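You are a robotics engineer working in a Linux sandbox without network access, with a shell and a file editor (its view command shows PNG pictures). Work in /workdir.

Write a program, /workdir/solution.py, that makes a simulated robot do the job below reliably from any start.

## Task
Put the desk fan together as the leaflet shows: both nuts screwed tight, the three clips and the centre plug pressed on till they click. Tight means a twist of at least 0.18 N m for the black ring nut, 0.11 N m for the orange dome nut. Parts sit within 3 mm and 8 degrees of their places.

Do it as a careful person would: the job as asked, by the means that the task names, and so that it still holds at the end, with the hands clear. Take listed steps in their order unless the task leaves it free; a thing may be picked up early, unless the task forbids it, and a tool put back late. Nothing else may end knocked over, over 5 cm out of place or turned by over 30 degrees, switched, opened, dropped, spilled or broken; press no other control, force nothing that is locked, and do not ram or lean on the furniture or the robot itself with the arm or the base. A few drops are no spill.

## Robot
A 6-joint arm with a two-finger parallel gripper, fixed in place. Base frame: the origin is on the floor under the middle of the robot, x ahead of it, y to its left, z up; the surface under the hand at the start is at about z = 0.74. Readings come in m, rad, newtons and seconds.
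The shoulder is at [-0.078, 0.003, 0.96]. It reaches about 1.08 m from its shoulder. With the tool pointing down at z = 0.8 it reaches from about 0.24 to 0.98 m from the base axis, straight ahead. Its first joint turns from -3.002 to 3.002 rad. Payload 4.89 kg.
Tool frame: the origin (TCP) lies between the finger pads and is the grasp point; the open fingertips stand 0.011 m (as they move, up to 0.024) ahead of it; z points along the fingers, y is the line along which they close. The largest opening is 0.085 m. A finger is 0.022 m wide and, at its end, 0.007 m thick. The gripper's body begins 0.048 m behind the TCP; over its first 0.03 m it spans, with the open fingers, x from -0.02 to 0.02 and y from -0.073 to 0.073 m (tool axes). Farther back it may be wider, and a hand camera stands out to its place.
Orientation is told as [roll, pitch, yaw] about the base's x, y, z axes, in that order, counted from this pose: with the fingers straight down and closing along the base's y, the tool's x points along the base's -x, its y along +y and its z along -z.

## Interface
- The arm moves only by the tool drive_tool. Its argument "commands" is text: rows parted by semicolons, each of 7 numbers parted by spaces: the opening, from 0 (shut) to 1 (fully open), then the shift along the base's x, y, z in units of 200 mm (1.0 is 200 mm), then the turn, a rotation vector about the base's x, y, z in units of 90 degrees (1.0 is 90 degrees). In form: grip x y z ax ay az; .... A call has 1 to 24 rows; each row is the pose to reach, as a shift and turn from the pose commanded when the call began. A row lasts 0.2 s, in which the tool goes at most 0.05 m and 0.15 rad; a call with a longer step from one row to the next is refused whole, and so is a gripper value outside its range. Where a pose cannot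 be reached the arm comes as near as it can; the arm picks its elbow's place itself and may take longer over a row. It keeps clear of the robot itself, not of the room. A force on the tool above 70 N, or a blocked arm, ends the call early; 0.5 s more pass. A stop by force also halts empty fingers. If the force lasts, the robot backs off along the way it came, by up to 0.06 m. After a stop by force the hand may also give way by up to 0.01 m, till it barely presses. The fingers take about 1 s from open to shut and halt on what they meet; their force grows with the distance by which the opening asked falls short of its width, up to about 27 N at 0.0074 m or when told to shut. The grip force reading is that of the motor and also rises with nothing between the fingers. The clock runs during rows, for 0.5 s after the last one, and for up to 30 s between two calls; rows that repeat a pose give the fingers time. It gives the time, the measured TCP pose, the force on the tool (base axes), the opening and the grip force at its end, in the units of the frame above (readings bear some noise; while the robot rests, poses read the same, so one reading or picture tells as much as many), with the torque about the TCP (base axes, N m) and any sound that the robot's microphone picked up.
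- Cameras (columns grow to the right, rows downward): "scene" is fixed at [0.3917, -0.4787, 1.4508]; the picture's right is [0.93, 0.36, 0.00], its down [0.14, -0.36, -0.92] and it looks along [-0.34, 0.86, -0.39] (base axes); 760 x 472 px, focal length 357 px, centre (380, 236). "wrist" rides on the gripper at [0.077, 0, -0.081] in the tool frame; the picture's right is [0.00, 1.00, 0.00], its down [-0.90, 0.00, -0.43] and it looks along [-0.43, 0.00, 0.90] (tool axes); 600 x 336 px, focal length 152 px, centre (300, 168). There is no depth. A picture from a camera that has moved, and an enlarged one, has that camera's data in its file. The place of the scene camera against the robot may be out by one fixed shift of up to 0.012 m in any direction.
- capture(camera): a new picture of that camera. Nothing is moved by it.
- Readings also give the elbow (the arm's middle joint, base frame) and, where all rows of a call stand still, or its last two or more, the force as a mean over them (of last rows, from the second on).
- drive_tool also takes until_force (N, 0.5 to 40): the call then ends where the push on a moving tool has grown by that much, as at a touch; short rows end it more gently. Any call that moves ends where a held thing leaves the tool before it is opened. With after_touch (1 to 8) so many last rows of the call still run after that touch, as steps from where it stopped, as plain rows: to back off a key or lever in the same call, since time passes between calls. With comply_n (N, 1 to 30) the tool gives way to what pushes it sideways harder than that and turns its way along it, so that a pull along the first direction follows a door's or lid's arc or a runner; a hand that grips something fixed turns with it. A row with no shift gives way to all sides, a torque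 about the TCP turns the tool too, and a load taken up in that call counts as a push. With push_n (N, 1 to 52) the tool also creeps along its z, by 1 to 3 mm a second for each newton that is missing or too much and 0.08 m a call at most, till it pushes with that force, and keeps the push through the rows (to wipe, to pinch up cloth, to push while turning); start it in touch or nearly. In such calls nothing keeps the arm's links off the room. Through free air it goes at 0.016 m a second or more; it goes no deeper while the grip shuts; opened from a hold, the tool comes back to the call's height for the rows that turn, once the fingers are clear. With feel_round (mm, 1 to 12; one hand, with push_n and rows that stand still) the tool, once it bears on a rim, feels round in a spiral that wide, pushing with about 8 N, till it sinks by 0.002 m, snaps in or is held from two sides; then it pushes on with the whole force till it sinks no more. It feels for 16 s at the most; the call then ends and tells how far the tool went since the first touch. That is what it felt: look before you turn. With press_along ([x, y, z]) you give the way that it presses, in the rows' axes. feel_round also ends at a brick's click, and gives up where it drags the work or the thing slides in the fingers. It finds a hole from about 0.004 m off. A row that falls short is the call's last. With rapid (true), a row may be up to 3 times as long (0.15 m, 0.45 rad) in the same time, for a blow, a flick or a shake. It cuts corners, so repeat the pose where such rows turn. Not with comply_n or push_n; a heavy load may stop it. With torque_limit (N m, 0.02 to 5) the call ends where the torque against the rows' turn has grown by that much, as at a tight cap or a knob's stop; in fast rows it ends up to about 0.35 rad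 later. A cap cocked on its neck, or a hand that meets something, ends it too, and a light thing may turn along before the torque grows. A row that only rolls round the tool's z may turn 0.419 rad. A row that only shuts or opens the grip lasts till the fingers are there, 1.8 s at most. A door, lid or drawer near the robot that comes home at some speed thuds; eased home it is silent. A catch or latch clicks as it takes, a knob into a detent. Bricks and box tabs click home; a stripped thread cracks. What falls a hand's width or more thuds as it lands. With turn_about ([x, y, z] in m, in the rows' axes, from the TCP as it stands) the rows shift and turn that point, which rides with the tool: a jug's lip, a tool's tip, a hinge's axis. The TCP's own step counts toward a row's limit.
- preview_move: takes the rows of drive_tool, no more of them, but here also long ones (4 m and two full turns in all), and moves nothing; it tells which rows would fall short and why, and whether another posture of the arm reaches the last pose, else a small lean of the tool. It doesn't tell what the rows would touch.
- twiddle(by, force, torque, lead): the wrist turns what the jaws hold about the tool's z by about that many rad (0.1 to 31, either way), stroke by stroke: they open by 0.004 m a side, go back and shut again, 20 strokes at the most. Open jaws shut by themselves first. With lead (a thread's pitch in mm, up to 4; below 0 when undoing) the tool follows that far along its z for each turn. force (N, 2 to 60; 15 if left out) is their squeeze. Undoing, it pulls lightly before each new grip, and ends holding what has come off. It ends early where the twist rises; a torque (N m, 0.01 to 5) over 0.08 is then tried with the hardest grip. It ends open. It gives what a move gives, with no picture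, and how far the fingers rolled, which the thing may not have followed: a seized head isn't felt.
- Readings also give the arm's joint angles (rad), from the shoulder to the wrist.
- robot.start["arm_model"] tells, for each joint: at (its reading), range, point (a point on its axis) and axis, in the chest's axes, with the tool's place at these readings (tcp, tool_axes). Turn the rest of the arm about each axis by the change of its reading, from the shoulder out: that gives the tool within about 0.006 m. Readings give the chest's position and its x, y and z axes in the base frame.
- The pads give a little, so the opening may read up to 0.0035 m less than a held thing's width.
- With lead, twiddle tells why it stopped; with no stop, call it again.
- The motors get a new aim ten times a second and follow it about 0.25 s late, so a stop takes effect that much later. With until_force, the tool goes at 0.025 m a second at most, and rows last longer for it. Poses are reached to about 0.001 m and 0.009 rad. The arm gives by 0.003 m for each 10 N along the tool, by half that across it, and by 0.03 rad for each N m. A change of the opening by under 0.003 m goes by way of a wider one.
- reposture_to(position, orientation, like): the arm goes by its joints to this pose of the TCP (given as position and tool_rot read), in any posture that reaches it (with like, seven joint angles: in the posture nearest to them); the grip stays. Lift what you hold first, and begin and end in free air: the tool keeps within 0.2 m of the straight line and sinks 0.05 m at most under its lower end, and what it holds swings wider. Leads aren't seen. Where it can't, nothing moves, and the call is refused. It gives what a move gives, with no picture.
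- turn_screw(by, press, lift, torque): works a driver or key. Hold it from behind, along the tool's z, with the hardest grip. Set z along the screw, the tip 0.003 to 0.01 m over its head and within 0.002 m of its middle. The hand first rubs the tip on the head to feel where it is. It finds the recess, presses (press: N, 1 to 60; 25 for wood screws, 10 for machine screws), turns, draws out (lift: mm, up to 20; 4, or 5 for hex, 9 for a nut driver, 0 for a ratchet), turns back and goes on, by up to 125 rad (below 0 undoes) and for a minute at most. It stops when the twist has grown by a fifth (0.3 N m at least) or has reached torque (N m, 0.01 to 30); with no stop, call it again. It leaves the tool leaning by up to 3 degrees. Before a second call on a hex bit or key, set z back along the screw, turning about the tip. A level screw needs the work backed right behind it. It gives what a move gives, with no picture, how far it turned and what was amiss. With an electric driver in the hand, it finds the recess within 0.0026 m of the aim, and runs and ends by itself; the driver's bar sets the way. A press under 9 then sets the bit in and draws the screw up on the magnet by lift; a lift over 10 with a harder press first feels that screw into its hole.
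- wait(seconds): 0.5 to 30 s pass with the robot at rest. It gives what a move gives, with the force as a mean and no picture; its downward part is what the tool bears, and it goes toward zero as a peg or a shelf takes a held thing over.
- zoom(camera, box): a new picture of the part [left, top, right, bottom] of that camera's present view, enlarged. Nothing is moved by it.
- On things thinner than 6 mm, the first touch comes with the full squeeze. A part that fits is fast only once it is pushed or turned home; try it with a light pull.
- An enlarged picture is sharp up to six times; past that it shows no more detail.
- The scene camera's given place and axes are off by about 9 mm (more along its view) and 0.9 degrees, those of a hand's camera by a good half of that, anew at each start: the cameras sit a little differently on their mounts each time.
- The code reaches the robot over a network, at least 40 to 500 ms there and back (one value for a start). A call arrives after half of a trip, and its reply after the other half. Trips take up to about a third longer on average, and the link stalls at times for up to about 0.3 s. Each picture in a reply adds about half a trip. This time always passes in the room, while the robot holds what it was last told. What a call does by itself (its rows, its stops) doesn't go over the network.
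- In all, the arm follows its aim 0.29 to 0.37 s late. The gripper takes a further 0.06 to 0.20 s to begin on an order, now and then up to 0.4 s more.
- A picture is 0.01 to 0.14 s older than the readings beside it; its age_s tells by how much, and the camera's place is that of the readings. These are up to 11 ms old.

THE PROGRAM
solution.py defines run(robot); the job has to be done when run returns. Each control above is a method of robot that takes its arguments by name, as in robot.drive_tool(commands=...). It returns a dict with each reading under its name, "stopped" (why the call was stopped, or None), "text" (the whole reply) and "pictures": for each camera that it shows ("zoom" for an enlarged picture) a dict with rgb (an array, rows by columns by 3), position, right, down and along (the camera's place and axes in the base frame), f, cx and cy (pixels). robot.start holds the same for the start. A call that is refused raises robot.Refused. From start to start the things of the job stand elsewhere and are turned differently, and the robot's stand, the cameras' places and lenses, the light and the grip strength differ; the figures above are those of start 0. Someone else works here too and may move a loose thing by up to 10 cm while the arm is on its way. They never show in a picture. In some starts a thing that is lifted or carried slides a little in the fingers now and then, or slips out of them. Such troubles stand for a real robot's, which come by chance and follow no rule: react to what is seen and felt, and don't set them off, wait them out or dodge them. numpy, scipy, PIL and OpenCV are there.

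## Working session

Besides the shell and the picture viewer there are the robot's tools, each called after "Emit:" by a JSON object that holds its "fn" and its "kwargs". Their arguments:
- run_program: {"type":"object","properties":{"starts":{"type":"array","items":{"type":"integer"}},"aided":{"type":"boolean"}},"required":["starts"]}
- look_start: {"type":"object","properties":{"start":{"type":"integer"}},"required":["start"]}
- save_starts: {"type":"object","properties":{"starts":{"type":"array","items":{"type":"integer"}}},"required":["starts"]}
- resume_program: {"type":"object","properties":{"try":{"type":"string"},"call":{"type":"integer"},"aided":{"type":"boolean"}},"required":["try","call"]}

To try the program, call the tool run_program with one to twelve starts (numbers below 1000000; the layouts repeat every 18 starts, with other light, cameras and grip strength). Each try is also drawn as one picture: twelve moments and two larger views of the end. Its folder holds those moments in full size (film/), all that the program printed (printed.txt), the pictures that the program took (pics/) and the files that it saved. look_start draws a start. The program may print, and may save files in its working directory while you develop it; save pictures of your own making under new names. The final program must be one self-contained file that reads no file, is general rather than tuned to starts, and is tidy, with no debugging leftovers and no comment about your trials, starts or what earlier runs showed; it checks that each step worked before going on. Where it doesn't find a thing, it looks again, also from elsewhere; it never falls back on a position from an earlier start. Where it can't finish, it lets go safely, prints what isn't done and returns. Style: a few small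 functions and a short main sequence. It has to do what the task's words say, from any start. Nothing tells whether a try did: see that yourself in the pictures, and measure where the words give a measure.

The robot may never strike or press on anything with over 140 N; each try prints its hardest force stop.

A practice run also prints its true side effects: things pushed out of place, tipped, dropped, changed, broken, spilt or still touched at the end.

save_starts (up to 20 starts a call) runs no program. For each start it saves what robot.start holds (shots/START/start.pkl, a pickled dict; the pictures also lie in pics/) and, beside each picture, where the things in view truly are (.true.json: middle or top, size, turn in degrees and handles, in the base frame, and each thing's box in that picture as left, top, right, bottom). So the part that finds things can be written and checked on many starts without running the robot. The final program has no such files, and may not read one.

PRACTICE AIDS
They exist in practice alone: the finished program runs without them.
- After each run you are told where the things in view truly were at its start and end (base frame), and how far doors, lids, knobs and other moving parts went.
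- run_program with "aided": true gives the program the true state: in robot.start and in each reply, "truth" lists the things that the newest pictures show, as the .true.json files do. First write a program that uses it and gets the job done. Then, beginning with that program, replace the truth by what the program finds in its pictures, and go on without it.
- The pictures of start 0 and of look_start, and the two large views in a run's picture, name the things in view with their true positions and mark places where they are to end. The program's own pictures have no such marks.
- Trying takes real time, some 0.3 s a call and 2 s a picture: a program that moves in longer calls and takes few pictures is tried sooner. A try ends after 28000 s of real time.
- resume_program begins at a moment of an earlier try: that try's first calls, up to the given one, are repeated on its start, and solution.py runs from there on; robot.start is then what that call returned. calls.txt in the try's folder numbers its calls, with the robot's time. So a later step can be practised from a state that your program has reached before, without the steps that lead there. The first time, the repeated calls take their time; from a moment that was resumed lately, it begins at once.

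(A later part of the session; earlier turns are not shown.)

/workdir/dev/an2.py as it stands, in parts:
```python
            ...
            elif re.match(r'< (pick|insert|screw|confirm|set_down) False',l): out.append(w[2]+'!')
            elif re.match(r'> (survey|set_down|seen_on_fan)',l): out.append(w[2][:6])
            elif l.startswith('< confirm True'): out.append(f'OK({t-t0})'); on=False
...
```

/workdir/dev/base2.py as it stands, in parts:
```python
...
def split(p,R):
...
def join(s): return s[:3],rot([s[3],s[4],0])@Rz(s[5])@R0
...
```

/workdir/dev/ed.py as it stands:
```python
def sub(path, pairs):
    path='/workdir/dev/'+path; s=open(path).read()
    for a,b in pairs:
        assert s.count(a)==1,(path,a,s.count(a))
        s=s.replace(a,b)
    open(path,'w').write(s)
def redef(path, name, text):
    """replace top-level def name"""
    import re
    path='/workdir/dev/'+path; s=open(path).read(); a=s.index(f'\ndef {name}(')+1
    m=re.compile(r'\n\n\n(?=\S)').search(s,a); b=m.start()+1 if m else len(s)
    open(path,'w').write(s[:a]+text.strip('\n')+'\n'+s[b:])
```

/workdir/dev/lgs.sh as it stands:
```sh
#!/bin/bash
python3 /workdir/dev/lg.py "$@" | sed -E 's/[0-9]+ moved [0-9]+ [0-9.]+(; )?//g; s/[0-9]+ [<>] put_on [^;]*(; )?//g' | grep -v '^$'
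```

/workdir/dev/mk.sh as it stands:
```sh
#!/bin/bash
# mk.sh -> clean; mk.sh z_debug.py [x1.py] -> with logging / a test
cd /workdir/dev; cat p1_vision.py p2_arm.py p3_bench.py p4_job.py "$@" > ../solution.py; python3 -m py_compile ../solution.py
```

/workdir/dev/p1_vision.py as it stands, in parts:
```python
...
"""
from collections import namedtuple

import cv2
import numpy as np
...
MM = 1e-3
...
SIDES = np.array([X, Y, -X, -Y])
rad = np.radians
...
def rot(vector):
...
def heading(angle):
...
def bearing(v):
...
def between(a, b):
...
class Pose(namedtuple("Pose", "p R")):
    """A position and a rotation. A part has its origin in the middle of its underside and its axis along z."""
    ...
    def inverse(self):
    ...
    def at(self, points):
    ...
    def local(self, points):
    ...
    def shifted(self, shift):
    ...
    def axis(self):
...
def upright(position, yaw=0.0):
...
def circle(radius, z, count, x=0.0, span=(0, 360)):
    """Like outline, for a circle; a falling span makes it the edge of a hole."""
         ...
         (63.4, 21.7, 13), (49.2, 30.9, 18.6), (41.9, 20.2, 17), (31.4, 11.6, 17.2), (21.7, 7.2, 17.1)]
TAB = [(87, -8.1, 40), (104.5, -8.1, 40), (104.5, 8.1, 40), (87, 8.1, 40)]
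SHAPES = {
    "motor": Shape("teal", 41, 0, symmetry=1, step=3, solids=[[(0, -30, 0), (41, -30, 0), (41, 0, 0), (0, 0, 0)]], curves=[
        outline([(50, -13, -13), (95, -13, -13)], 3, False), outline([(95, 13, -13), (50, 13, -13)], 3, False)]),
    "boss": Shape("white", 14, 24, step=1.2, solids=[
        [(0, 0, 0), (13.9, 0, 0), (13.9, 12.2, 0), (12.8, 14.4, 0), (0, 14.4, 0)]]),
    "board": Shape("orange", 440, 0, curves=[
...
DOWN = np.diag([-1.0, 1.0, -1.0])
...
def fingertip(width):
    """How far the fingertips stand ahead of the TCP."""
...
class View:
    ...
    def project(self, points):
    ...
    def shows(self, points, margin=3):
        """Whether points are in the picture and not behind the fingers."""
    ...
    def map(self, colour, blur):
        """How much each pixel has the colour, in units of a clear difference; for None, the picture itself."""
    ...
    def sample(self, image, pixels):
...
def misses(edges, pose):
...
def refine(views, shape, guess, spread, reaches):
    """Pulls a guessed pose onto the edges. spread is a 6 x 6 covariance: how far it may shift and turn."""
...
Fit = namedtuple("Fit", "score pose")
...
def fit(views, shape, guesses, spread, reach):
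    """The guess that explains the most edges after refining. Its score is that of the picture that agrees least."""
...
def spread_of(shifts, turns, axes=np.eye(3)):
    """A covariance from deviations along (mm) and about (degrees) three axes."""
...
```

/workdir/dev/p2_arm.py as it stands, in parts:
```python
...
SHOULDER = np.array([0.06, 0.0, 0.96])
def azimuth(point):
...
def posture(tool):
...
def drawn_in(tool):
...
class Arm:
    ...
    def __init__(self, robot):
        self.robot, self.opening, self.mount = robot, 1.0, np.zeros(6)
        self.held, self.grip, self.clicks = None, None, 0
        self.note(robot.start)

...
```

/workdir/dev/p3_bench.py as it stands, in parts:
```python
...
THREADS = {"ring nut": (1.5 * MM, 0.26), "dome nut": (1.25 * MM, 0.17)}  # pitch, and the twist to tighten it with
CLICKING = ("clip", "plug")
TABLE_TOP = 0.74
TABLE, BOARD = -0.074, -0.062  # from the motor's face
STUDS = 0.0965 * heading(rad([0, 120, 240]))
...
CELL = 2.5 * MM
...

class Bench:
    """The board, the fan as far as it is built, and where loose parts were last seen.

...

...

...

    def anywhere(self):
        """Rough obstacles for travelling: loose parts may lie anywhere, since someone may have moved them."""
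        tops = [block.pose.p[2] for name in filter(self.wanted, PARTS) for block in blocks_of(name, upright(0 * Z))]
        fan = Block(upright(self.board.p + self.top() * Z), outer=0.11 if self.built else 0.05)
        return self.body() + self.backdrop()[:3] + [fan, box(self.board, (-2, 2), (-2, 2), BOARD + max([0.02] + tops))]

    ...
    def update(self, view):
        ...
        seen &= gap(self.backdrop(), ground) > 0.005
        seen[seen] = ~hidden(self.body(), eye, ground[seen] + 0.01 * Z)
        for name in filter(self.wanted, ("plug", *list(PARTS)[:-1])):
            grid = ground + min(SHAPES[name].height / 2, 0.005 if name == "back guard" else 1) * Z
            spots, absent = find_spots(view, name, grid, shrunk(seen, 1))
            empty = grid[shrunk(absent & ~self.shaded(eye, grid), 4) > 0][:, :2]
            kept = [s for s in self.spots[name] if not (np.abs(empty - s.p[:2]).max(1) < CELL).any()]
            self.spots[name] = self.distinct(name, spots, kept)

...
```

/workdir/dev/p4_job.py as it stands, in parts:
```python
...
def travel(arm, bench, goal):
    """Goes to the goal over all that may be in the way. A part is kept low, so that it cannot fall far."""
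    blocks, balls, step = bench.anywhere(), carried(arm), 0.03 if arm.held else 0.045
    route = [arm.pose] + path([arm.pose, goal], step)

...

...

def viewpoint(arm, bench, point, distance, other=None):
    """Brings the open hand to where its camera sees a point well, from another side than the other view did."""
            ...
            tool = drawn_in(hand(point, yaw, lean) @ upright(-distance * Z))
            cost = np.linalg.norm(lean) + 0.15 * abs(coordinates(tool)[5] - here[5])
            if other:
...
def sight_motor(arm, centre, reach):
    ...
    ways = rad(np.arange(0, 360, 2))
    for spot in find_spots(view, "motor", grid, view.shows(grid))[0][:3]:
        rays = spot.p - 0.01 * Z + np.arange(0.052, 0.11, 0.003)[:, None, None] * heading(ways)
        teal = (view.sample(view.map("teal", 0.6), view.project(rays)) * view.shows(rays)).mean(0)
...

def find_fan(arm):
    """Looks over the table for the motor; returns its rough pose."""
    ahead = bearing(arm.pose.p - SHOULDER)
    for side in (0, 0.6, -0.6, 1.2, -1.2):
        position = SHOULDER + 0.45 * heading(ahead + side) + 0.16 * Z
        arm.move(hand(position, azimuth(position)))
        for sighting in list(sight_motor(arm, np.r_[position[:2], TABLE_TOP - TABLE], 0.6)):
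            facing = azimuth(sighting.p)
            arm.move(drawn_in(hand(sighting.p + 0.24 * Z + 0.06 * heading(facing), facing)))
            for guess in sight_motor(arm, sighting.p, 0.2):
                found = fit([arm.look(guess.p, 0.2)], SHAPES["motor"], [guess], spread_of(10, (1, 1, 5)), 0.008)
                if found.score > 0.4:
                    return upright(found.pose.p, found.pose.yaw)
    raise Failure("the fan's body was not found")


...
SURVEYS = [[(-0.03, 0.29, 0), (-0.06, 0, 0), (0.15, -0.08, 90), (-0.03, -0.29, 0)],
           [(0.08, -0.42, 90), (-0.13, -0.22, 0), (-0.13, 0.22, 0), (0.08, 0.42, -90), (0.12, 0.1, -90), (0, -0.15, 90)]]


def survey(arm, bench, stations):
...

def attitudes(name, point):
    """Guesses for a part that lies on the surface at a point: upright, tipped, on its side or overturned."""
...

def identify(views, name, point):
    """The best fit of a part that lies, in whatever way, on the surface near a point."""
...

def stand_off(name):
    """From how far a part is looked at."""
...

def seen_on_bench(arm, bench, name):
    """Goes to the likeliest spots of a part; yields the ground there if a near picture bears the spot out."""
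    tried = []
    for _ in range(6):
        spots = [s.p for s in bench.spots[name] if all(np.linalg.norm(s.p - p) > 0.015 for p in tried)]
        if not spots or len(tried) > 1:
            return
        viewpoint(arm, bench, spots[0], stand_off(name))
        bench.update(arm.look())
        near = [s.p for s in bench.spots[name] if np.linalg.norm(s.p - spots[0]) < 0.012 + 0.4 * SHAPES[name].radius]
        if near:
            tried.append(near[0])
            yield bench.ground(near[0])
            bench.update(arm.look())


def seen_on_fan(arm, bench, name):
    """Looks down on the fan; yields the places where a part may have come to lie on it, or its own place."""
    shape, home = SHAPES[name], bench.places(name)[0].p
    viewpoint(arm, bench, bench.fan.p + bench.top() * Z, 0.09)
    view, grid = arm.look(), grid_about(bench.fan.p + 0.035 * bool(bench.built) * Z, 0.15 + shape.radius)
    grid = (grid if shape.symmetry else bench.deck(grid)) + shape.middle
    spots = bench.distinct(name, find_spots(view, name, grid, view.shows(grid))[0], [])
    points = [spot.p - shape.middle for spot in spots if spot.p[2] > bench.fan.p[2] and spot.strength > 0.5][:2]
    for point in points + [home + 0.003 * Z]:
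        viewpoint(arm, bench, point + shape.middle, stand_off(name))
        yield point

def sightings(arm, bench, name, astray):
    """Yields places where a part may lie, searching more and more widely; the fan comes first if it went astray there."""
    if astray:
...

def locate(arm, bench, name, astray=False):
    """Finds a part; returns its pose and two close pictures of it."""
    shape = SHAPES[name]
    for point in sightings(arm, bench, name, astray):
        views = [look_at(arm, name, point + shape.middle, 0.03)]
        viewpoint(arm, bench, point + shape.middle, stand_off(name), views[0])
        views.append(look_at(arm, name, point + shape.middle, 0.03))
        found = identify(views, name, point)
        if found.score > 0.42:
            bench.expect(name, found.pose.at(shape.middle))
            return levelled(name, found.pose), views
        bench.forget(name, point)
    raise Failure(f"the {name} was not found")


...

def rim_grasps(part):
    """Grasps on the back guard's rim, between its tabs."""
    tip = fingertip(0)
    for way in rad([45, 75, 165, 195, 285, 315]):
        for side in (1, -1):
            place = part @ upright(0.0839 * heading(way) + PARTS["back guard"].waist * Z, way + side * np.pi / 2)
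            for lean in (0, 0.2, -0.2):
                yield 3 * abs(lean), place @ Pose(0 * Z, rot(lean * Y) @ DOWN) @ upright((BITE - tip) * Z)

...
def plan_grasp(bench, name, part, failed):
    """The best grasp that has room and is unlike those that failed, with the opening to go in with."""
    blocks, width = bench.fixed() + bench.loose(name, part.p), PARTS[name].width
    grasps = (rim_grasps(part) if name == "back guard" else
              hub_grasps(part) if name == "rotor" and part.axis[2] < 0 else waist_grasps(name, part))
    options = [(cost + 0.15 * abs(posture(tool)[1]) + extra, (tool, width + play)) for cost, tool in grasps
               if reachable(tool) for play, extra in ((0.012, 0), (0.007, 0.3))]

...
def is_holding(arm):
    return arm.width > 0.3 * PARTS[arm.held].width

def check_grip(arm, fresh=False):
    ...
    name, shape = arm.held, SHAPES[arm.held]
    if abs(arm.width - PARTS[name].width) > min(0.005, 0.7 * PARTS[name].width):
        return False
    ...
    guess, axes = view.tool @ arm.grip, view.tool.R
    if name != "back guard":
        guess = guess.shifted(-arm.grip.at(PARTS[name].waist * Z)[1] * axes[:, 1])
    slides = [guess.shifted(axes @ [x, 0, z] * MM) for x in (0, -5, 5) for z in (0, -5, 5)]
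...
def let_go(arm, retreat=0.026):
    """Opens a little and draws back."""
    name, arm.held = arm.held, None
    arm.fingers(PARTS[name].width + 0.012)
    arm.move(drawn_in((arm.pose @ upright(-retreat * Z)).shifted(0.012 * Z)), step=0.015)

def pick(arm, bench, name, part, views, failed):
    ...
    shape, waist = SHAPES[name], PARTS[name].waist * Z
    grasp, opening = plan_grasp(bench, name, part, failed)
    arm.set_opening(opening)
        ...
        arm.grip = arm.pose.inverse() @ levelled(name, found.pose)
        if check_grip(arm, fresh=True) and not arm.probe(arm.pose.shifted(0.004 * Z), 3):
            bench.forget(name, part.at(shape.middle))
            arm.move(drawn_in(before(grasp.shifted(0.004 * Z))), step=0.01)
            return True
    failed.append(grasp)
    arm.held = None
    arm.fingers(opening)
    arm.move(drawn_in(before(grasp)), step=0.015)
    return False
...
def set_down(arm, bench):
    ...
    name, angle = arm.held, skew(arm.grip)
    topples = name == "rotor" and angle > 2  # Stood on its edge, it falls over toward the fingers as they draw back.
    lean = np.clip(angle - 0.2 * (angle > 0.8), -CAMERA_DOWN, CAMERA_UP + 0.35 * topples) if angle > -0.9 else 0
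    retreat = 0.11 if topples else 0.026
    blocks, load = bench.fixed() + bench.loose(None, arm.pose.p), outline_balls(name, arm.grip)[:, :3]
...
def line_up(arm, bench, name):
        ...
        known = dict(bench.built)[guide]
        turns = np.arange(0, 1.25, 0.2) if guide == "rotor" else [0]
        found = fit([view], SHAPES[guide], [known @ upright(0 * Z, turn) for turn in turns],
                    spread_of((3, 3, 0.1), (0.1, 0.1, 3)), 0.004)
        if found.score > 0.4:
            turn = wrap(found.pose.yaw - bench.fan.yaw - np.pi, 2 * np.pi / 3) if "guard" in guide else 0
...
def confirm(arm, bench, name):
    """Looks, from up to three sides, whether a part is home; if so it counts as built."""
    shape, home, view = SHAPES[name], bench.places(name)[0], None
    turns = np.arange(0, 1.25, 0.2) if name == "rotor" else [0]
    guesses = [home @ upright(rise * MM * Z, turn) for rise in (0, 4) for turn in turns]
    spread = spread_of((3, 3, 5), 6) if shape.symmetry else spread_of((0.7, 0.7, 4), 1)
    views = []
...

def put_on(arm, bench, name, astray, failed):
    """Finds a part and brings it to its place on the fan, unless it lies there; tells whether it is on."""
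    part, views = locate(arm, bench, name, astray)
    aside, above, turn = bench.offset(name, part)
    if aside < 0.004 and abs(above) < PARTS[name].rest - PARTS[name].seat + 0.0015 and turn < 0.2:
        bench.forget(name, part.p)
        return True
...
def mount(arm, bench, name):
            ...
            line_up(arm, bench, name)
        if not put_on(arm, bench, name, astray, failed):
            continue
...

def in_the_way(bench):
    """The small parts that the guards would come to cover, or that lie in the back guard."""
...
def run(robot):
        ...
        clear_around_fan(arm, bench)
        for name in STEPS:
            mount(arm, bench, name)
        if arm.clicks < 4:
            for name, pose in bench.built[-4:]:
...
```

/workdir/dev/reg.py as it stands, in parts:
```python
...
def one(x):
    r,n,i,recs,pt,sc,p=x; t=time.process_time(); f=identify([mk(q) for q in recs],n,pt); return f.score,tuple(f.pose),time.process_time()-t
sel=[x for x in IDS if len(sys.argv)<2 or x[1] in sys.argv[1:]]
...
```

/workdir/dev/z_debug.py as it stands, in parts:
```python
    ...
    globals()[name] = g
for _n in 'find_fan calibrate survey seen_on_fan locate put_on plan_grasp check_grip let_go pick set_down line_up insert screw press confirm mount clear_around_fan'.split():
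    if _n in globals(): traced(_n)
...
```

```bash
cd /workdir; dev/lgs.sh 021_start13 355 430 f | grep -v spots | cut -c1-140; echo; awk '$1>451 && $1<700' runs/021_start9/log.txt | grep -E "spots|fit dome" | sed -E 's/ +/ /g; s/front.*//; s/tilt.*//' | awk '/spots/{print;next} {k=$5$6} k!=p{print} {p=k}' | head -50 | cut -c1-110
```

```text
355 DROP dome nut at [-21 8 69]
361 < grip False w 0.0 [-0.9 -0.1 27.2] skew 0.3
361 < insert False
361 > seen_on_fan dome nut
370 dome nut [62, 63] 0.20 p[308.7 523.3 841.1] tilt[77.2 53.1] yaw-0.8
379 dome nut [64, 65] 0.02 p[348.9 549.2 879 ] tilt[43.2 71.5] yaw20.4
390 dome nut [67, 68] 0.54 p[522.8 741.5 722.2] tilt[111.9 0.1] yaw-0.0
390 < plan p[522.8 735.4 741.4] lean[7 0] yaw90 0.035 skew 105
403 dome nut [67, 68, 69] 0.00 p[522 741.6 722 ] tilt[111.9 0.1] yaw0.0
403 < pick False
411 dome nut [71, 72] 0.00 p[518.5 743.9 761.6] tilt[111.5 -0.2] yaw-1.1
422 dome nut [75, 76] 0.43 p[533.9 729.8 750.8] tilt[110.6 -0 ] yaw0.6
422 < plan p[533.9 719.9 770.7] lean[-9 0] yaw90 0.04 skew 120

 468 fit dome nut [70, 71] 0.01 p[361.2 576.5 890.7] 
 481 fit dome nut [72, 73] 0.25 p[502.4 577.5 867.4] 
 492 fit dome nut [74, 75] 0.02 p[457.1 530.9 891.2] 
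 500 spots 76 dome :0.8(245 714),0.8(404 713) 
 506 fit dome nut [77, 78] 0.00 p[244. 723.7 768.4] 
 506 spots 79 dome :0.8(404 713),0.7(106 628) 
 513 spots 80 dome :0.8(404 713),0.7(106 628) 
 518 fit dome nut [81, 82] 0.08 p[403.8 719.5 752.2] 
 518 spots 83 dome :0.7(106 628),0.7(97 427) 
 530 spots 84 dome :0.7(279 421),0.6(214 421) 
 534 spots 85 dome :0.7(524 642),0.7(279 421) 
 539 spots 86 dome :0.9(428 440),0.7(524 642) 
 544 spots 87 dome :0.9(428 440),0.7(524 642) 
 549 spots 88 dome :0.7(524 642),0.7(279 421) 
 555 fit dome nut [89, 90] 0.08 p[432.4 468.2 755.8] 
 555 spots 91 dome :0.7(524 642),0.7(279 421) 
 565 spots 92 dome :0.8(680 701),0.7(547 461) 
 571 fit dome nut [93, 94] 0.00 p[532.6 642.8 765.7] 
 571 spots 95 dome :0.8(680 701),0.7(547 461) 
 587 fit dome nut [97, 98] 0.16 p[495.9 509.5 865.7] 
 599 fit dome nut [99, 100] 0.23 p[415.5 470.6 865.7] 
 610 fit dome nut [101, 102] 0.06 p[461.1 532.7 884.3] 
 619 spots 103 dome :0.7(279 421),0.6(214 421) 
 624 spots 104 dome :0.7(873 541),0.7(683 701) 
 628 spots 105 dome :0.7(873 541),0.7(683 701) 
 633 spots 106 dome :0.7(873 541),0.7(683 701) 
 638 spots 107 dome :0.7(873 541),0.7(683 701) 
 646 spots 108 dome :0.9(287 541),0.8(340 626) 
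 651 spots 109 dome :0.8(340 626),0.7(873 541) 
 654 spots 110 dome :0.8(340 626),0.7(873 541) 
 659 fit dome nut [111, 112] 0.00 p[340. 634.9 765.5] 
 659 spots 113 dome :0.7(873 541),0.7(342 493) 
 671 spots 114 dome :0.8(876 538),0.7(342 493) 
 678 fit dome nut [115, 116] 0.16 p[888.3 539. 756.6] 
 678 spots 117 dome :0.7(342 493),0.7(683 701) 
 687 spots 118 dome :0.7(683 701),0.7(380 427) 
 691 spots 119 dome :0.8(523 644),0.7(683 701) 
 696 spots 120 dome :0.9(436 436),0.8(363 426) 
```

```bash
cd /workdir; python3 dev/ov.py 021_start13 61 62 63 67 68 75 76 raw >/dev/null; cp /tmp/m.png /tmp/m1.png; python3 dev/ov.py 021_start9 69 85 86 105 106 107 >/dev/null; python3 -c "
from PIL import Image
a=Image.open('/tmp/m1.png');b=Image.open('/tmp/m.png');a=a.resize((a.width*2//3,a.height*2//3));c=Image.new('RGB',(max(a.width,b.width),a.height+b.height));c.paste(a,(0,0));c.paste(b,(0,a.height));c.save('/tmp/m.png')"
```

```text
(no output)
```

View /tmp/m.png

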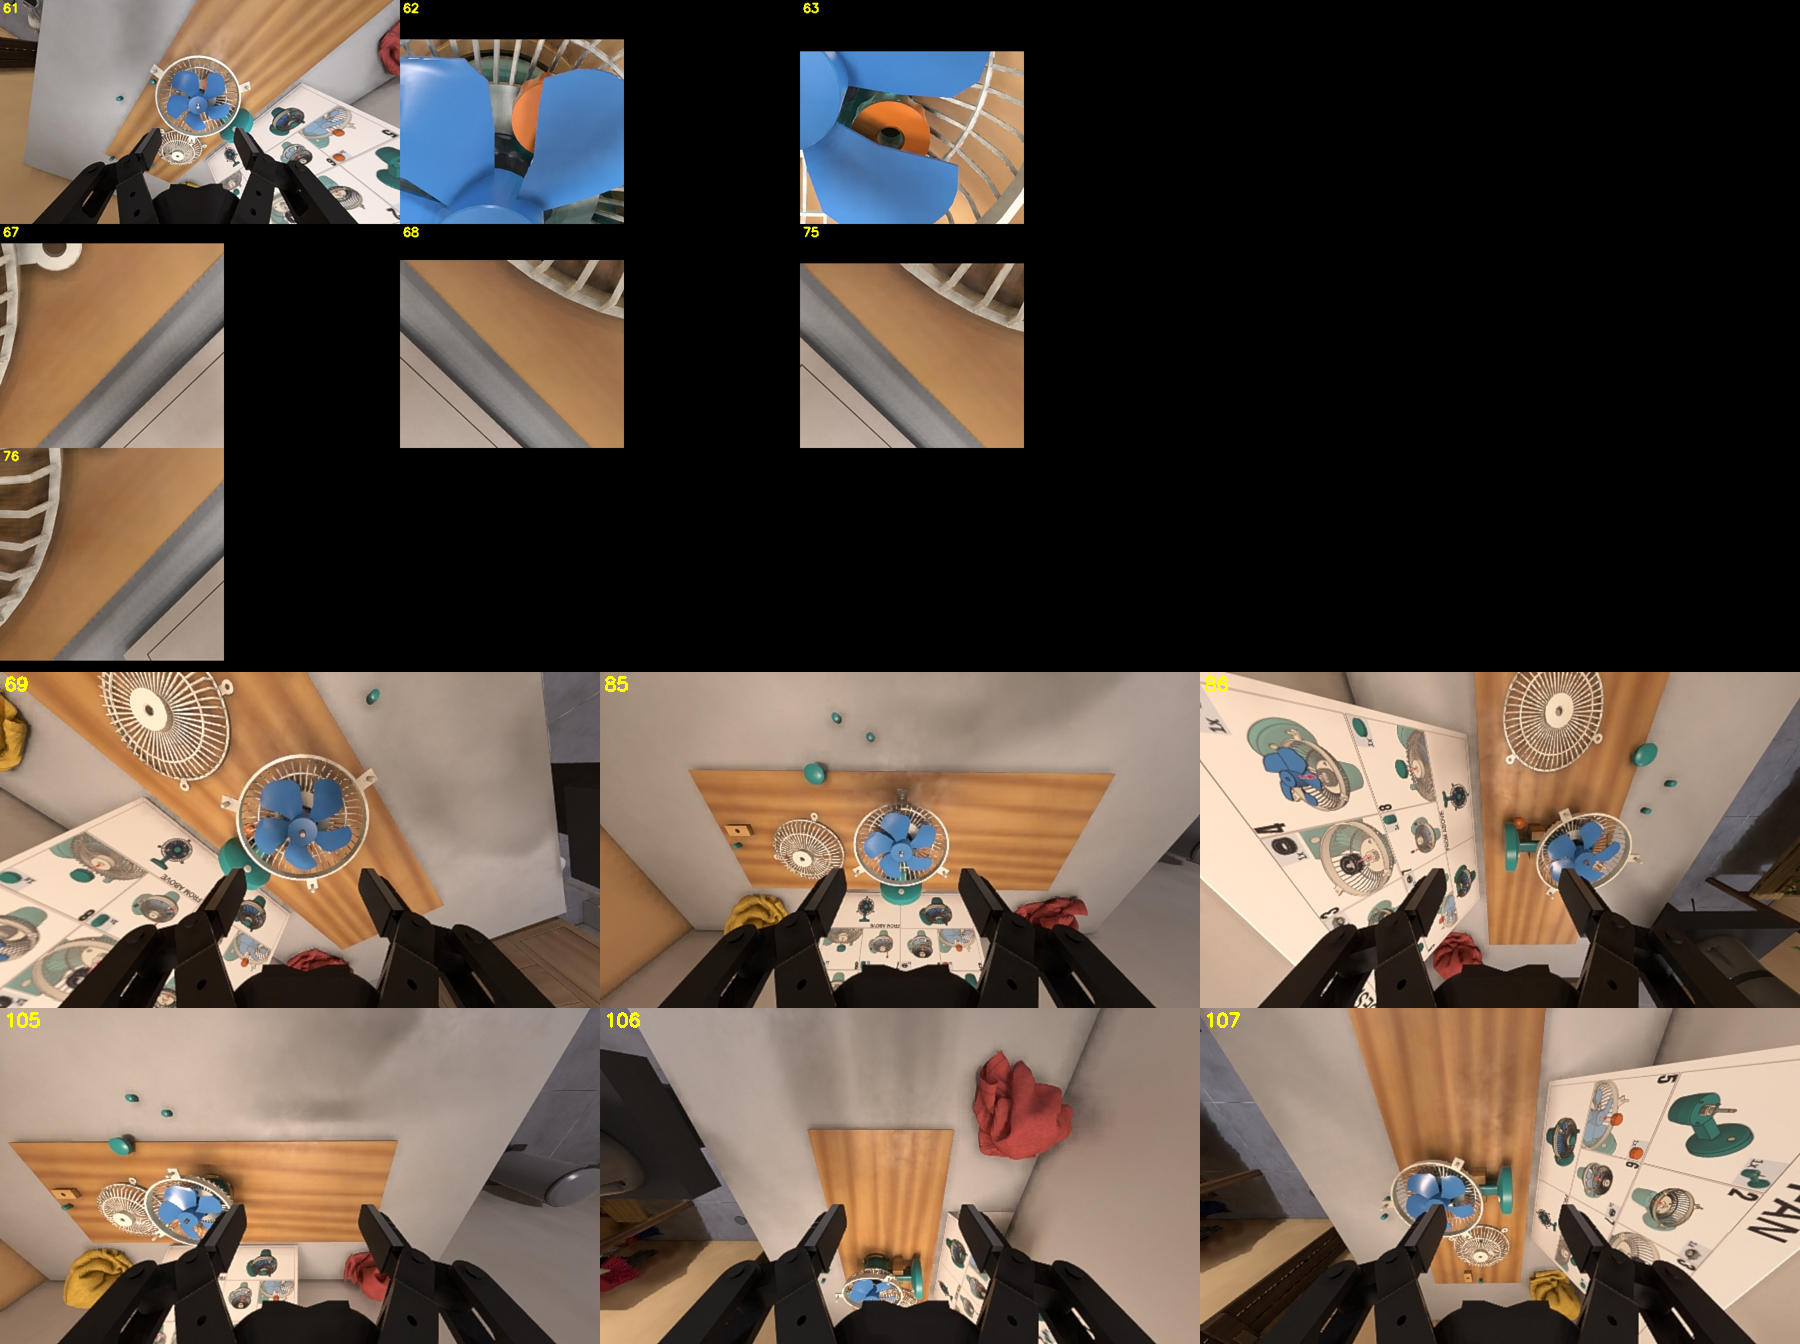

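```bash
cd /workdir
python3 - <<'E'
import pickle,glob,json,numpy as np
L=pickle.load(open('/workdir/dev/layouts.pkl','rb'))
out=[]
for f in sorted(glob.glob('/workdir/runs/*/pics/000_wrist.json'))+sorted(glob.glob('/workdir/shots/*/pics/000_wrist.json')):
    s=int(f.split('/')[3].split('start')[-1]); p=np.array(json.load(open(f))['position'])[:2]-[.077+.06,0]; M=L[s%18]['M'][:2]-[.06,0]
    out.append((s,round(np.degrees(np.arctan2(p[1],p[0]))),round(np.degrees(np.arctan2(M[1],M[0])))))
print(sorted(set(out),key=lambda x:(x[0]%18,x[0])))
E
```

```text
[(0, 116, 72), (18, 78, 72), (36, 98, 72), (1, 11, 40), (19, -25, 40), (55, 10, 40), (2, 80, 58), (20, 13, 58), (56, 74, 58), (3, 5, 26), (21, 27, 26), (57, -13, 26), (4, 39, 60), (22, 19, 60), (40, 14, 60), (58, 100, 60), (5, -18, 31), (23, 74, 31), (6, 84, 66), (24, 103, 66), (60, 59, 66), (7, 115, 62), (25, 83, 62), (8, 38, 68), (26, 98, 68), (44, 95, 68), (62, 92, 68), (9, 67, 54), (27, 85, 54), (63, 33, 54), (10, 113, 60), (28, 77, 60), (64, 116, 60), (11, 102, 66), (29, 67, 66), (47, 115, 66), (12, 83, 54), (30, 33, 54), (66, 56, 54), (13, 79, 62), (31, 61, 62), (14, -97, -21), (32, -49, -21), (50, 17, -21), (68, -7, -21), (15, -99, -36), (33, -35, -36), (69, -52, -36), (16, 95, 64), (34, 98, 64), (52, 49, 64), (17, 103, 62), (35, 101, 62), (71, 104, 62)]
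```

```bash
cd /workdir/dev; cat > /tmp/e.py <<'E'
exec(open('/workdir/dev/ed.py').read())
sub('p1_vision.py',[('from collections import namedtuple\n','from collections import namedtuple\nfrom itertools import product\n')])
sub('p3_bench.py',[
('''class Bench:
    """The board''','''# A ring on the hub of each large part, round its hole, and the heights of the hub's two faces (millimetres).
HUBS = {"back guard": (23, 0, 3), "rotor": (11, 0, 26), "front guard": (11, 33, 43)}


def find_hubs(views, name, centre):
    """The two points in space near the centre where most pictures show the hole in a large part's hub."""
    cells = round(HUBS[name][0] * MM / CELL)
    ring = cv2.circle(np.zeros((2 * cells + 1,) * 2, np.uint8), (cells, cells), cells, 1)
    grid = np.concatenate([grid_about(centre + height * Z, 0.2) for height in np.arange(TABLE, 0.12, 0.003)])
    votes = np.zeros(grid.shape[:2], np.float32)
    for view in views:
        light, colour = (view.sample(view.map(key, 0.6), view.project(grid)) for key in ("white", SHAPES[name].colour))
        votes += np.sqrt(np.clip(cv2.erode(light, ring) - light, 0, 1.5)) * (cv2.erode(colour, ring) > 1) * view.shows(grid)
    votes = cv2.GaussianBlur(votes, (0, 0), 0.7)
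    for _ in range(2):
        hub = grid[np.unravel_index(votes.argmax(), votes.shape)]
        votes[np.linalg.norm(grid - hub, axis=-1) < 0.025] = 0
        yield hub


class Bench:
    """The board'''),
('''    def anywhere(self):
        """Rough obstacles for travelling: loose parts may lie anywhere, since someone may have moved them."""
''','''    def anywhere(self, margin):
        """Rough obstacles for travelling: loose parts may lie anywhere, and within the margin on or against the fan."""
'''),
('''Block(upright(self.board.p + self.top() * Z), outer=0.11 if self.built else 0.05)''',
 '''Block(upright(self.board.p + (self.top() + margin) * Z), outer=margin + (0.11 if self.built else 0.05))'''),
('''        seen[seen] = ~hidden(self.body(), eye, ground[seen] + 0.01 * Z)
''','''        clear = seen.copy()
        clear[seen] = ~hidden(self.body(), eye, ground[seen] + 0.01 * Z)
'''),
('''            spots, absent = find_spots(view, name, grid, shrunk(seen, 1))
            empty = grid[shrunk(absent & ~self.shaded(eye, grid), 4) > 0][:, :2]
''','''            spots, absent = find_spots(view, name, grid, shrunk(seen if name == "dome nut" else clear, 1))
            empty = grid[shrunk(absent & clear & ~self.shaded(eye, grid), 4) > 0][:, :2]
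'''),
])
sub('p4_job.py',[
('''    blocks, balls, step = bench.anywhere(), carried(arm), 0.03 if arm.held else 0.045
''','''    blocks, balls = bench.anywhere(0 if arm.held else 0.045), carried(arm)
    step = 0.03 if arm.held else 0.045
'''),
('def viewpoint(arm, bench, point, distance, other=None):','def viewpoint(arm, bench, point, distance, other=None, facing=Z):'),
('cost = np.linalg.norm(lean) + 0.15 * abs(coordinates(tool)[5] - here[5])',
 'cost = (1 + 3 * between(facing, Z)) * between(-tool.axis, facing) + 0.15 * abs(coordinates(tool)[5] - here[5])'),
('''    for spot in find_spots(view, "motor", grid, view.shows(grid))[0][:3]:
''','''    for spot in [spot for spot in find_spots(view, "motor", grid, view.shows(grid))[0] if spot.strength > 0.5][:3]:
'''),
])
redef('p4_job.py','find_fan','''
def find_fan(arm):
    """Looks over the table for the motor, each sighting from two sides for fear of glare; returns its rough pose."""
    ways = bearing(arm.pose.p - SHOULDER) + np.array([0, 0.6, -0.6, 0, 1.2, 0, -1.2])
    for position in SHOULDER + 0.45 * heading(np.clip(ways, -1.4, 2.2)) + 0.16 * Z:
        arm.move(hand(position, azimuth(position)))
        for beyond, sighting in product((0, 0.14), sight_motor(arm, np.r_[position[:2], TABLE_TOP - TABLE], 0.6)):
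            facing = azimuth(sighting.p)
            arm.move(drawn_in(hand(sighting.p + 0.24 * Z + beyond * heading(facing), facing)))
            for guess in sight_motor(arm, sighting.p, 0.2):
                found = fit([arm.look(guess.p, 0.2)], SHAPES["motor"], [guess], spread_of(10, (1, 1, 5)), 0.008)
                if found.score > 0.4:
                    return upright(found.pose.p, found.pose.yaw)
    raise Failure("the fan's body was not found")
''')
sub('p4_job.py',[('''(0.12, 0.1, -90), (0, -0.15, 90)]]
''','''(0.12, 0.1, -90), (0, -0.15, 90)]]
ROUND_THE_FAN = [(0, 0.25, 0), (0.12, 0.14, -90), (-0.14, 0.1, 0), (-0.14, -0.1, 0), (0.12, -0.14, 90), (0, -0.25, 0)]
''')])
redef('p4_job.py','attitudes','''
def tippings(*tilts):
    """Rotations that tip a part: for each (degrees, count), by that much toward so many sides."""
    return [rot(rad(tilt) * heading(2 * np.pi * k / count)) for tilt, count in tilts for k in range(count)]


def rolls(name, step=0.2):
    """The turns of a part about its axis that make it look different."""
    symmetry = SHAPES[name].symmetry
    return [upright(0 * Z, turn) for turn in (np.arange(0, 2 * np.pi / symmetry, step) if symmetry else [0])]


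def attitudes(name, point):
    """Guesses for a part that lies on the surface at a point: upright, tipped, on its side or overturned."""
    tilts = [(0, 1)] + [(180, 1)] * (name != "back guard") + [(33, 6), (90, 8), (150, 4)] * (name not in HUBS)
    poses = [Pose(point - turn @ SHAPES[name].middle, turn) @ roll for turn in tippings(*tilts) for roll in rolls(name)]
    return [pose.shifted((point[2] - outline_balls(name, pose)[:, 2].min()) * Z) for pose in poses]


def fluted_end_up(views, pose):
    """The pose of the ring nut, overturned if its wavy outline shows at the end that was taken for its underside."""
    shape, waves = SHAPES["ring nut"], np.zeros(2, complex)
    for edges in filter(None, (find_edges(view, shape, pose, 0) for view in views)):
        x, y, z = edges.points.T
        wave = np.clip(misses(edges, pose) / edges.grain, -5, 5) * edges.strength * np.exp(1j * FLUTES * np.arctan2(y, x))
        waves += [wave[end & (np.hypot(x, y) > 0.02)].sum() for end in (z < 0.002, z > 0.012)]
    overturned = pose @ Pose(shape.height * Z, DOWN)
    return pose if abs(waves[1]) > abs(waves[0]) else refine(views, shape, overturned, spread_of(2, 3), (0, 0))
''')
sub('p1_vision.py',[('TAB = [(87,','FLUTES = 14\nTAB = [(87,')])
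redef('p4_job.py','identify','''
def identify(views, name, hint):
    """The best fit of a part that lies as hinted, or in whatever way on the surface at the hint's origin."""
    shape, free, resting = SHAPES[name], spread_of(10, 15), spread_of((10, 10, 0.02), (0.05, 0.05, 15))
    reach = min(0.004 + 0.2 * shape.radius, 0.014)
    rough = fit(views, shape, [hint] + attitudes(name, hint.p), free, reach).pose
    rough = fit(views, shape, [rough.shifted(0.7 * reach * way) for way in (0 * Z, Z, -Z, *SIDES)], free, reach).pose
    middle = rough.at(shape.middle)
    guesses = attitudes(name, np.r_[middle[:2], hint.p[2]])
    again = [rough @ roll for roll in rolls(name)] + [pose.shifted(middle - pose.at(shape.middle)) for pose in guesses]
    rivals = fit(views, shape, again, free, reach / 2), fit(views, shape, guesses, resting, reach / 2)
    found = fit(views, shape, [rival.pose for rival in rivals], free, 0)
    return Fit(found.score, fluted_end_up(views, found.pose)) if name == "ring nut" else found
''')
redef('p4_job.py','stand_off','''
def go_near(arm, bench, name, pose, other=None):
    """Goes to where a part that lies in this pose is seen well; returns its middle."""
    middle, facing = pose.at(SHAPES[name].middle), pose.axis * np.copysign(1, pose.axis[2])
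    viewpoint(arm, bench, middle, 0.075 + 0.45 * SHAPES[name].radius, other, facing)
    return middle
''')
redef('p4_job.py','seen_on_bench','''
def seen_on_bench(arm, bench, name):
    """Goes to the likeliest spots of a part; yields its rough pose there if a near picture bears the spot out."""
    tried = []
    for _ in range(6):
        spots = [s.p for s in bench.spots[name] if all(np.linalg.norm(s.p - p) > 0.015 for p in tried)]
        if not spots or len(tried) > 1:
            return
        go_near(arm, bench, name, upright(bench.ground(spots[0])))
        bench.update(arm.look())
        near = [s.p for s in bench.spots[name] if np.linalg.norm(s.p - spots[0]) < 0.012 + 0.4 * SHAPES[name].radius]
        if near:
            tried.append(near[0])
            yield upright(bench.ground(near[0]))
            bench.update(arm.look())


def seen_by_hub(arm, bench, name):
    """Looks at the fan from all round; yields the poses in which a large part may lie or lean on it."""
    views = survey(arm, bench, ROUND_THE_FAN)
    turns = tippings((0, 1), (15, 6), (30, 12), (45, 17), (60, 20), (150, 12), (165, 6), (180, 1))
    for hub in find_hubs(views, name, bench.fan.p):
        guesses = [Pose(hub - HUBS[name][1 + int(turn[2, 2] > 0)] * MM * turn[:, 2], turn) @ roll
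                   for turn in turns for roll in rolls(name, 0.32 if name == "rotor" else np.pi)]
        nearest = sorted(views, key=lambda view: np.linalg.norm(view.camera.p - hub))[:3]
        yield fit(nearest, SHAPES[name], guesses, spread_of(5, 10), 0.01).pose
''')
redef('p4_job.py','seen_on_fan','''
def seen_by_colour(arm, bench, name):
    """Looks down on the fan; yields the rough poses in which a small part may lie on it."""
    shape = SHAPES[name]
    viewpoint(arm, bench, bench.fan.p + bench.top() * Z, 0.09)
    view, grid = arm.look(), bench.deck(grid_about(bench.fan.p, 0.17)) + shape.middle
    spots = bench.distinct(name, find_spots(view, name, grid, view.shows(grid))[0], [])
    yield from [upright(s.p - shape.middle) for s in spots if s.p[2] > bench.fan.p[2] and s.strength > 0.5][:2]


def seen_on_fan(arm, bench, name):
    """Yields poses for a part that has fallen on the fan, last that of its own place."""
    yield from (seen_by_hub if name in HUBS else seen_by_colour)(arm, bench, name)
    if name != "front guard":  # Its hub would have shown.
        yield bench.places(name)[0].shifted(0.003 * Z)
''')
sub('p4_job.py',[('"""Yields places where a part may lie, searching more and more widely; the fan comes first if it went astray there."""',
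 '"""Yields rough poses for a part, searching more and more widely; the fan comes first if it went astray there."""')])
redef('p4_job.py','locate','''
def locate(arm, bench, name, astray=False):
    """Finds a part; returns its pose and two close pictures of it."""
    for hint in sightings(arm, bench, name, astray):
        views = [look_at(arm, name, go_near(arm, bench, name, hint), 0.03)]
        views.append(look_at(arm, name, go_near(arm, bench, name, hint, views[0]), 0.03))
        found = identify(views, name, hint)
        middle = found.pose.at(SHAPES[name].middle)
        if found.score > 0.42 and all(view.shows(middle, 40) for view in views):
            bench.expect(name, middle)
            return levelled(name, found.pose), views
        bench.forget(name, hint.p)
    raise Failure(f"the {name} was not found")
''')
sub('p4_job.py',[
('''        if check_grip(arm, fresh=True) and not arm.probe(arm.pose.shifted(0.004 * Z), 3):
            bench.forget(name, part.at(shape.middle))
            arm.move(drawn_in(before(grasp.shifted(0.004 * Z))), step=0.01)
            return True
''','''        height = bench.fan.local(part.p)[2]
        rise = max(0.004, bench.top() + 0.004 - height) if height > -0.03 else 0.004  # Off the fan it goes straight up.
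        if check_grip(arm, fresh=True) and not arm.probe(arm.pose.shifted(rise * Z), 3):
            bench.forget(name, part.at(shape.middle))
            arm.move(drawn_in(before(arm.pose)), step=0.01)
            return True
'''),
('''def put_on(arm, bench, name, astray, failed):
    """Finds a part and brings it to its place on the fan, unless it lies there; tells whether it is on."""
    part, views = locate(arm, bench, name, astray)
    aside, above, turn = bench.offset(name, part)
    if aside < 0.004 and abs(above) < PARTS[name].rest - PARTS[name].seat + 0.0015 and turn < 0.2:
''','''def put_on(arm, bench, name, astray, anew, failed):
    """Finds a part and brings it to its place on the fan, unless it lies there and may stay; tells whether it is on."""
    part, views = locate(arm, bench, name, astray)
    aside, above, turn = bench.offset(name, part)
    if name == "dome nut" and aside < 0.08 and -PARTS[name].seat < above < -0.015:
        raise Failure("the dome nut lies under the rotor")
    if not anew and aside < 0.004 and abs(above) < PARTS[name].rest - PARTS[name].seat + 0.0015 and turn < 0.2:
'''),
('if not put_on(arm, bench, name, astray, failed):','if not put_on(arm, bench, name, astray, attempt % 3 == 0, failed):'),
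('''    turns = np.arange(0, 1.25, 0.2) if name == "rotor" else [0]
    guesses = [home @ upright(rise * MM * Z, turn) for rise in (0, 4) for turn in turns]
''','''    guesses = [home.shifted(rise * MM * Z) @ roll for rise in (0, 4) for roll in rolls(name)[:7 if name == "rotor" else 1]]
'''),
('''        turns = np.arange(0, 1.25, 0.2) if guide == "rotor" else [0]
        found = fit([view], SHAPES[guide], [known @ upright(0 * Z, turn) for turn in turns],
                    spread_of((3, 3, 0.1), (0.1, 0.1, 3)), 0.004)
''','''        guesses = [known @ roll for roll in rolls(guide)] if guide == "rotor" else [known]
        found = fit([view], SHAPES[guide], guesses, spread_of((3, 3, 0.1), (0.1, 0.1, 3)), 0.004)
'''),
('''    guesses = [home.shifted(rise * MM * Z) @ roll for rise in (0, 4) for roll in rolls(name)[:7 if name == "rotor" else 1]]
''','''    guesses = [home @ roll for roll in rolls(name)] if name == "rotor" else [home]
    guesses += [guess.shifted(0.004 * Z) for guess in guesses]
'''),
('shape, home, view = SHAPES[name], bench.places(name)[0], None','shape, home = SHAPES[name], bench.places(name)[0]'),
('''def in_the_way(bench):''','''def put_aside(arm, bench, name, astray=False):
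    """Takes a part from where it lies and sets it down on a free spot."""
    failed = []
    for _ in range(6):
        if pick(arm, bench, name, *locate(arm, bench, name, astray), failed):
            set_down(arm, bench)
            return
    raise Failure(f"the {name} could not be taken up")


def do_step(arm, bench, name):
    """Mounts a part. If the dome nut is lost, it may lie under the rotor, which then comes off again for it."""
    try:
        mount(arm, bench, name)
    except Failure:
        if name != "dome nut" or arm.held:
            raise
        bench.built.pop()
        for part in ("rotor", "dome nut"):
            put_aside(arm, bench, part, astray=True)
        for part in ("rotor", "dome nut"):
            mount(arm, bench, part)


def in_the_way(bench):'''),
('''        for name in STEPS:
            mount(arm, bench, name)
''','''        for name in STEPS:
            do_step(arm, bench, name)
'''),
])
E
python3 /tmp/e.py && ./mk.sh && grep -n "stand_off" p*.py; sed -i 's/f=identify(\[mk(q) for q in recs\],n,pt)/f=identify([mk(q) for q in recs],n,upright(pt))/' reg.py; time python3 reg.py "ring nut" plug "back guard" | cut -c1-110
```

```text
back guard 34 new min/med 0.44 0.85 old 0.44 0.86 t 3.9 false max 0.22
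ring nut 43 new min/med 0.51 0.63 old 0.45 0.63 t 3.3 false max 0.18
plug 30 new min/med 0.59 0.78 old 0.29 0.79 t 3.5 false max 0.15
17t40 plug [118, 119] old 0.44 z753 t33 new 0.69 z753 t33
18t56 plug [117, 118] old 0.29 z767 t13 new 0.72 z763 t0
18t56 plug [128, 129] old 0.33 z771 t1 new 0.84 z763 t0
21rt0 back guard [37, 38] old 0.47 z771 t180 new 0.46 z742 t0
21t17 ring nut [37, 38] old 0.45 z824 t3 new 0.56 z824 t178
21t17 ring nut [42, 43] old 0.54 z827 t6 new 0.58 z825 t177
21t17 ring nut [54, 55] old 0.57 z761 t3 new 0.51 z759 t179
21rt3 back guard [39, 40] old 0.44 z771 t180 new 0.44 z742 t0
21rt7 plug [238, 239] old 0.78 z745 t1 new 0.78 z750 t180
21rt7 plug [248, 249] old 0.85 z903 t0 new 0.59 z909 t180
21rt7 plug [254, 255] old 0.82 z903 t0 new 0.61 z908 t179
21rt7 plug [260, 261] old 0.80 z903 t0 new 0.65 z909 t180
21rt7 plug [266, 267] old 0.81 z903 t0 new 0.61 z909 t180
21rt7 plug [272, 273] old 0.83 z902 t0 new 0.61 z908 t180
real	4m8.800s
user	8m6.515s
sys	0m1.767s
```

```bash
cd /workdir/dev; cat > /tmp/e.py <<'E'
exec(open('/workdir/dev/ed.py').read())
sub('p2_arm.py',[('self.held, self.grip, self.clicks = None, None, 0','self.held, self.grip, self.span = None, None, 0.0  # the held part, its pose in the tool frame, its width\n        self.clicks = 0')])
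redef('p4_job.py','rim_grasps','''
def rim_grasps(part):
    """Grasps on a guard's rim, between its tabs; on an overturned guard they lean so as to turn it over."""
    height, leans = (PARTS["back guard"].waist, (0, 0.2, -0.2)) if part.axis[2] > 0 else (6 * MM, [np.pi - CAMERA_DOWN])
    for way, side, lean in product(rad([45, 75, 165, 195, 285, 315]), (1, -1), leans):
        place = part @ upright(0.0839 * heading(way) + height * Z, way + side * np.pi / 2)
        yield 3 * abs(lean), place @ Pose(0 * Z, rot(lean * Y) @ DOWN) @ upright((BITE - fingertip(RIM)) * Z)
''')
sub('p3_bench.py',[('CLICKING = ("clip", "plug")\n','CLICKING = ("clip", "plug")\nRIM = PARTS["back guard"].width\n')])
sub('p4_job.py',[
('''        if found.score > 0.42 and all(view.shows(middle, 40) for view in views):
''','''        lowest = bench.board.p[2] + TABLE + min(SHAPES[name].height / 2, SHAPES[name].radius) - 0.004
        if found.score > 0.42 and middle[2] > lowest and all(view.shows(middle, 40) for view in views):
'''),
('''    """The best grasp that has room and is unlike those that failed, with the opening to go in with."""
    blocks, width = bench.fixed() + bench.loose(name, part.p), PARTS[name].width
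    grasps = (rim_grasps(part) if name == "back guard" else
              hub_grasps(part) if name == "rotor" and part.axis[2] < 0 else waist_grasps(name, part))
    options = [(cost + 0.15 * abs(posture(tool)[1]) + extra, (tool, width + play)) for cost, tool in grasps
''','''    """The best grasp that has room and is unlike those that failed, the opening to go in with, and the part's width."""
    blocks, overturned = bench.fixed() + bench.loose(name, part.p), name in HUBS and part.axis[2] < 0
    if name == "back guard" or name == "front guard" and overturned:
        grasps, width = rim_grasps(part), RIM
    else:
        grasps, width = hub_grasps(part) if overturned else waist_grasps(name, part), PARTS[name].width
    options = [(cost + 0.15 * abs(posture(tool)[1]) + extra, (tool, width + play, width)) for cost, tool in grasps
'''),
('return arm.width > 0.3 * PARTS[arm.held].width','return arm.width > 0.3 * arm.span'),
('if abs(arm.width - PARTS[name].width) > min(0.005, 0.7 * PARTS[name].width):','if abs(arm.width - arm.span) > min(0.005, 0.7 * arm.span):'),
('''    if name != "back guard":
        guess = guess''','''    if arm.span > RIM:
        guess = guess'''),
('''    name, arm.held = arm.held, None
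    arm.fingers(PARTS[name].width + 0.012)
''','''    arm.held = None
    arm.fingers(arm.span + 0.012)
'''),
('grasp, opening = plan_grasp(bench, name, part, failed)','grasp, opening, arm.span = plan_grasp(bench, name, part, failed)'),
('topples = name == "rotor" and angle > 2  #','topples = name in HUBS and angle > 2  #'),
('retreat = 0.11 if topples else 0.026','retreat = 1.6 * SHAPES[name].radius if topples else 0.026'),
])
sub('z_debug.py',[("'find_fan calibrate survey seen_on_fan locate","'find_fan calibrate survey seen_by_hub seen_by_colour put_aside locate")])
E
python3 /tmp/e.py; sed -i 's/(survey|set_down|seen_on_fan)/(survey|set_down|seen_by|put_aside)/' an2.py
cat > xdrop.py <<'E'
import os, re
RNG = None
_rows = Arm.rows
def rows(self, poses, **o):
    d = DBG.get('drop')
    if d is not None and self.held and len(poses) > 3 and not o:
        ks = [k for k, p in enumerate(poses) if DBG['bench'].from_axis((p @ self.grip).p) < d]
        if ks:
            DBG['drop'] = None; k = ks[0]; log('DROP', self.held, 'at', (DBG['bench'].fan.local((poses[k] @ self.grip).p) * 1e3).round())
            _rows(self, poses[:k + 1]); self.set_opening(self.width + 0.014)
            _rows(self, [poses[min(k + 1, len(poses) - 1)]] * 2); self.fingers(0); self.stopped = 'left'; return
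    _rows(self, poses, **o)
Arm.rows = rows
_insert = insert
def insert(arm, bench):
    todo = DBG['plan'].get(arm.held)
    if todo: DBG['drop'] = todo.pop(0) * 1e-3
    try: return _insert(arm, bench)
    finally: DBG['drop'] = None
_travel = travel
def travel(arm, bench, goal):
    if DBG['t'] > DBG.get('limit', 1e9) and not arm.held: DBG['limit'] = 1e9; raise RuntimeError('time')
    _travel(arm, bench, goal)
def overturn(arm, bench, name):
    log('DROP overturn', name)
    part, views = locate(arm, bench, name)
    fake = part @ Pose(SHAPES[name].height * Z, DOWN)
    if name == 'front guard': fake = part @ Pose(0.01 * Z, np.diag([1., -1, -1]))
    grasp, opening, arm.span = plan_grasp(bench, name, fake, [])
    arm.set_opening(opening); travel(arm, bench, drawn_in(before(grasp))); arm.probe(grasp, 3, 3 * MM); arm.fingers(0)
    arm.held, arm.grip = name, arm.pose.inverse() @ fake; bench.forget(name, part.p)
    arm.move(before(grasp), step=.01); set_down(arm, bench)
def test(robot):
    start = int(re.findall(r'start(\d+)', os.getcwd() + ' ' + ' '.join(os.listdir('.')) + ' start-1'.replace('-1', '0'))[0])
    arm = Arm(robot); bench = set_up(arm); DBG['limit'] = 1500
    key = lambda: None
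    layout = min(KEYS, key=lambda k: sum(np.linalg.norm(np.array(p) - q[:2]) for p, q in zip(KEYS[k], [bench.fan.p] + [(bench.spots[n] or [Spot(0, 0*Z)])[0].p for n in ('rotor', 'back guard', 'ring nut')])))
    plan = PLANS[layout]; log('PLAN', layout, plan); DBG['plan'] = {}
    clear_around_fan(arm, bench)
    for step in plan:
        name = NAMES[step[0]]
        if step[1:] == ('skip',): bench.built.append((name, bench.places(name)[0])); continue
        if step[1:2] == ('flip',):
            for _ in range(1 if name in HUBS else 2): overturn(arm, bench, name)
        else: DBG['plan'][name] = list(step[1:])
        try: do_step(arm, bench, name)
        except Failure as e: log('FAILED', name, e); print('Stopped', e); return
    print('all done')
NAMES = dict(b='back guard', n='ring nut', r='rotor', d='dome nut', f='front guard', c='clip', p='plug')
E
python3 - <<'E'
import pickle
L=pickle.load(open('/workdir/dev/layouts.pkl','rb'))
K={k:[[round(float(x),3) for x in L[k]['M'][:2]]]+[next(t['centre'][:2] for t in L[k]['things'] if n in t['name']) for n in ('rotor','back guard','ring nut')] for k in range(18)}
open('/workdir/dev/xdrop.py','a').write('KEYS = '+repr(K)+'\n')
E
sed -i '/start = int(re.findall/d; /key = lambda: None/d' xdrop.py
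cat > xplan.py <<'E'
B, N, R, D = ('b',), ('n',), ('r',), ('d',)
PLANS = {
 0: [('b', 90, 50), N, ('r', 'flip')],
 1: [('b', 70, 30), ('n', 'flip'), ('r', 60)],
 2: [B, N, R, ('d', 'skip'), ('f', 75, 130)],
 3: [('b', 110, 60), ('n', 40), ('r', 100, 40)],
 5: [B, N, R, ('d', 60)],
 7: [B, ('n', 60), ('r', 'flip'), ('d', 'skip'), ('f', 100)],
 9: [B, N, R, ('d', 135), ('f', 55)],
 11: [B, N, R, ('d', 'skip'), ('f', 'flip')],
 12: [B, N, ('r', 80), ('d', 'skip'), ('f', 110, 50)],
 13: [B, N, R, ('d', 25)],
 14: [B, ('n', 'flip'), ('r', 120, 30), ('d', 'skip'), ('f', 85)],
 16: [B, N, R, ('d', 45), ('f', 150)],
}
E
./mk.sh z_debug.py xdrop.py xplan.py
```

```text
(no output)
```

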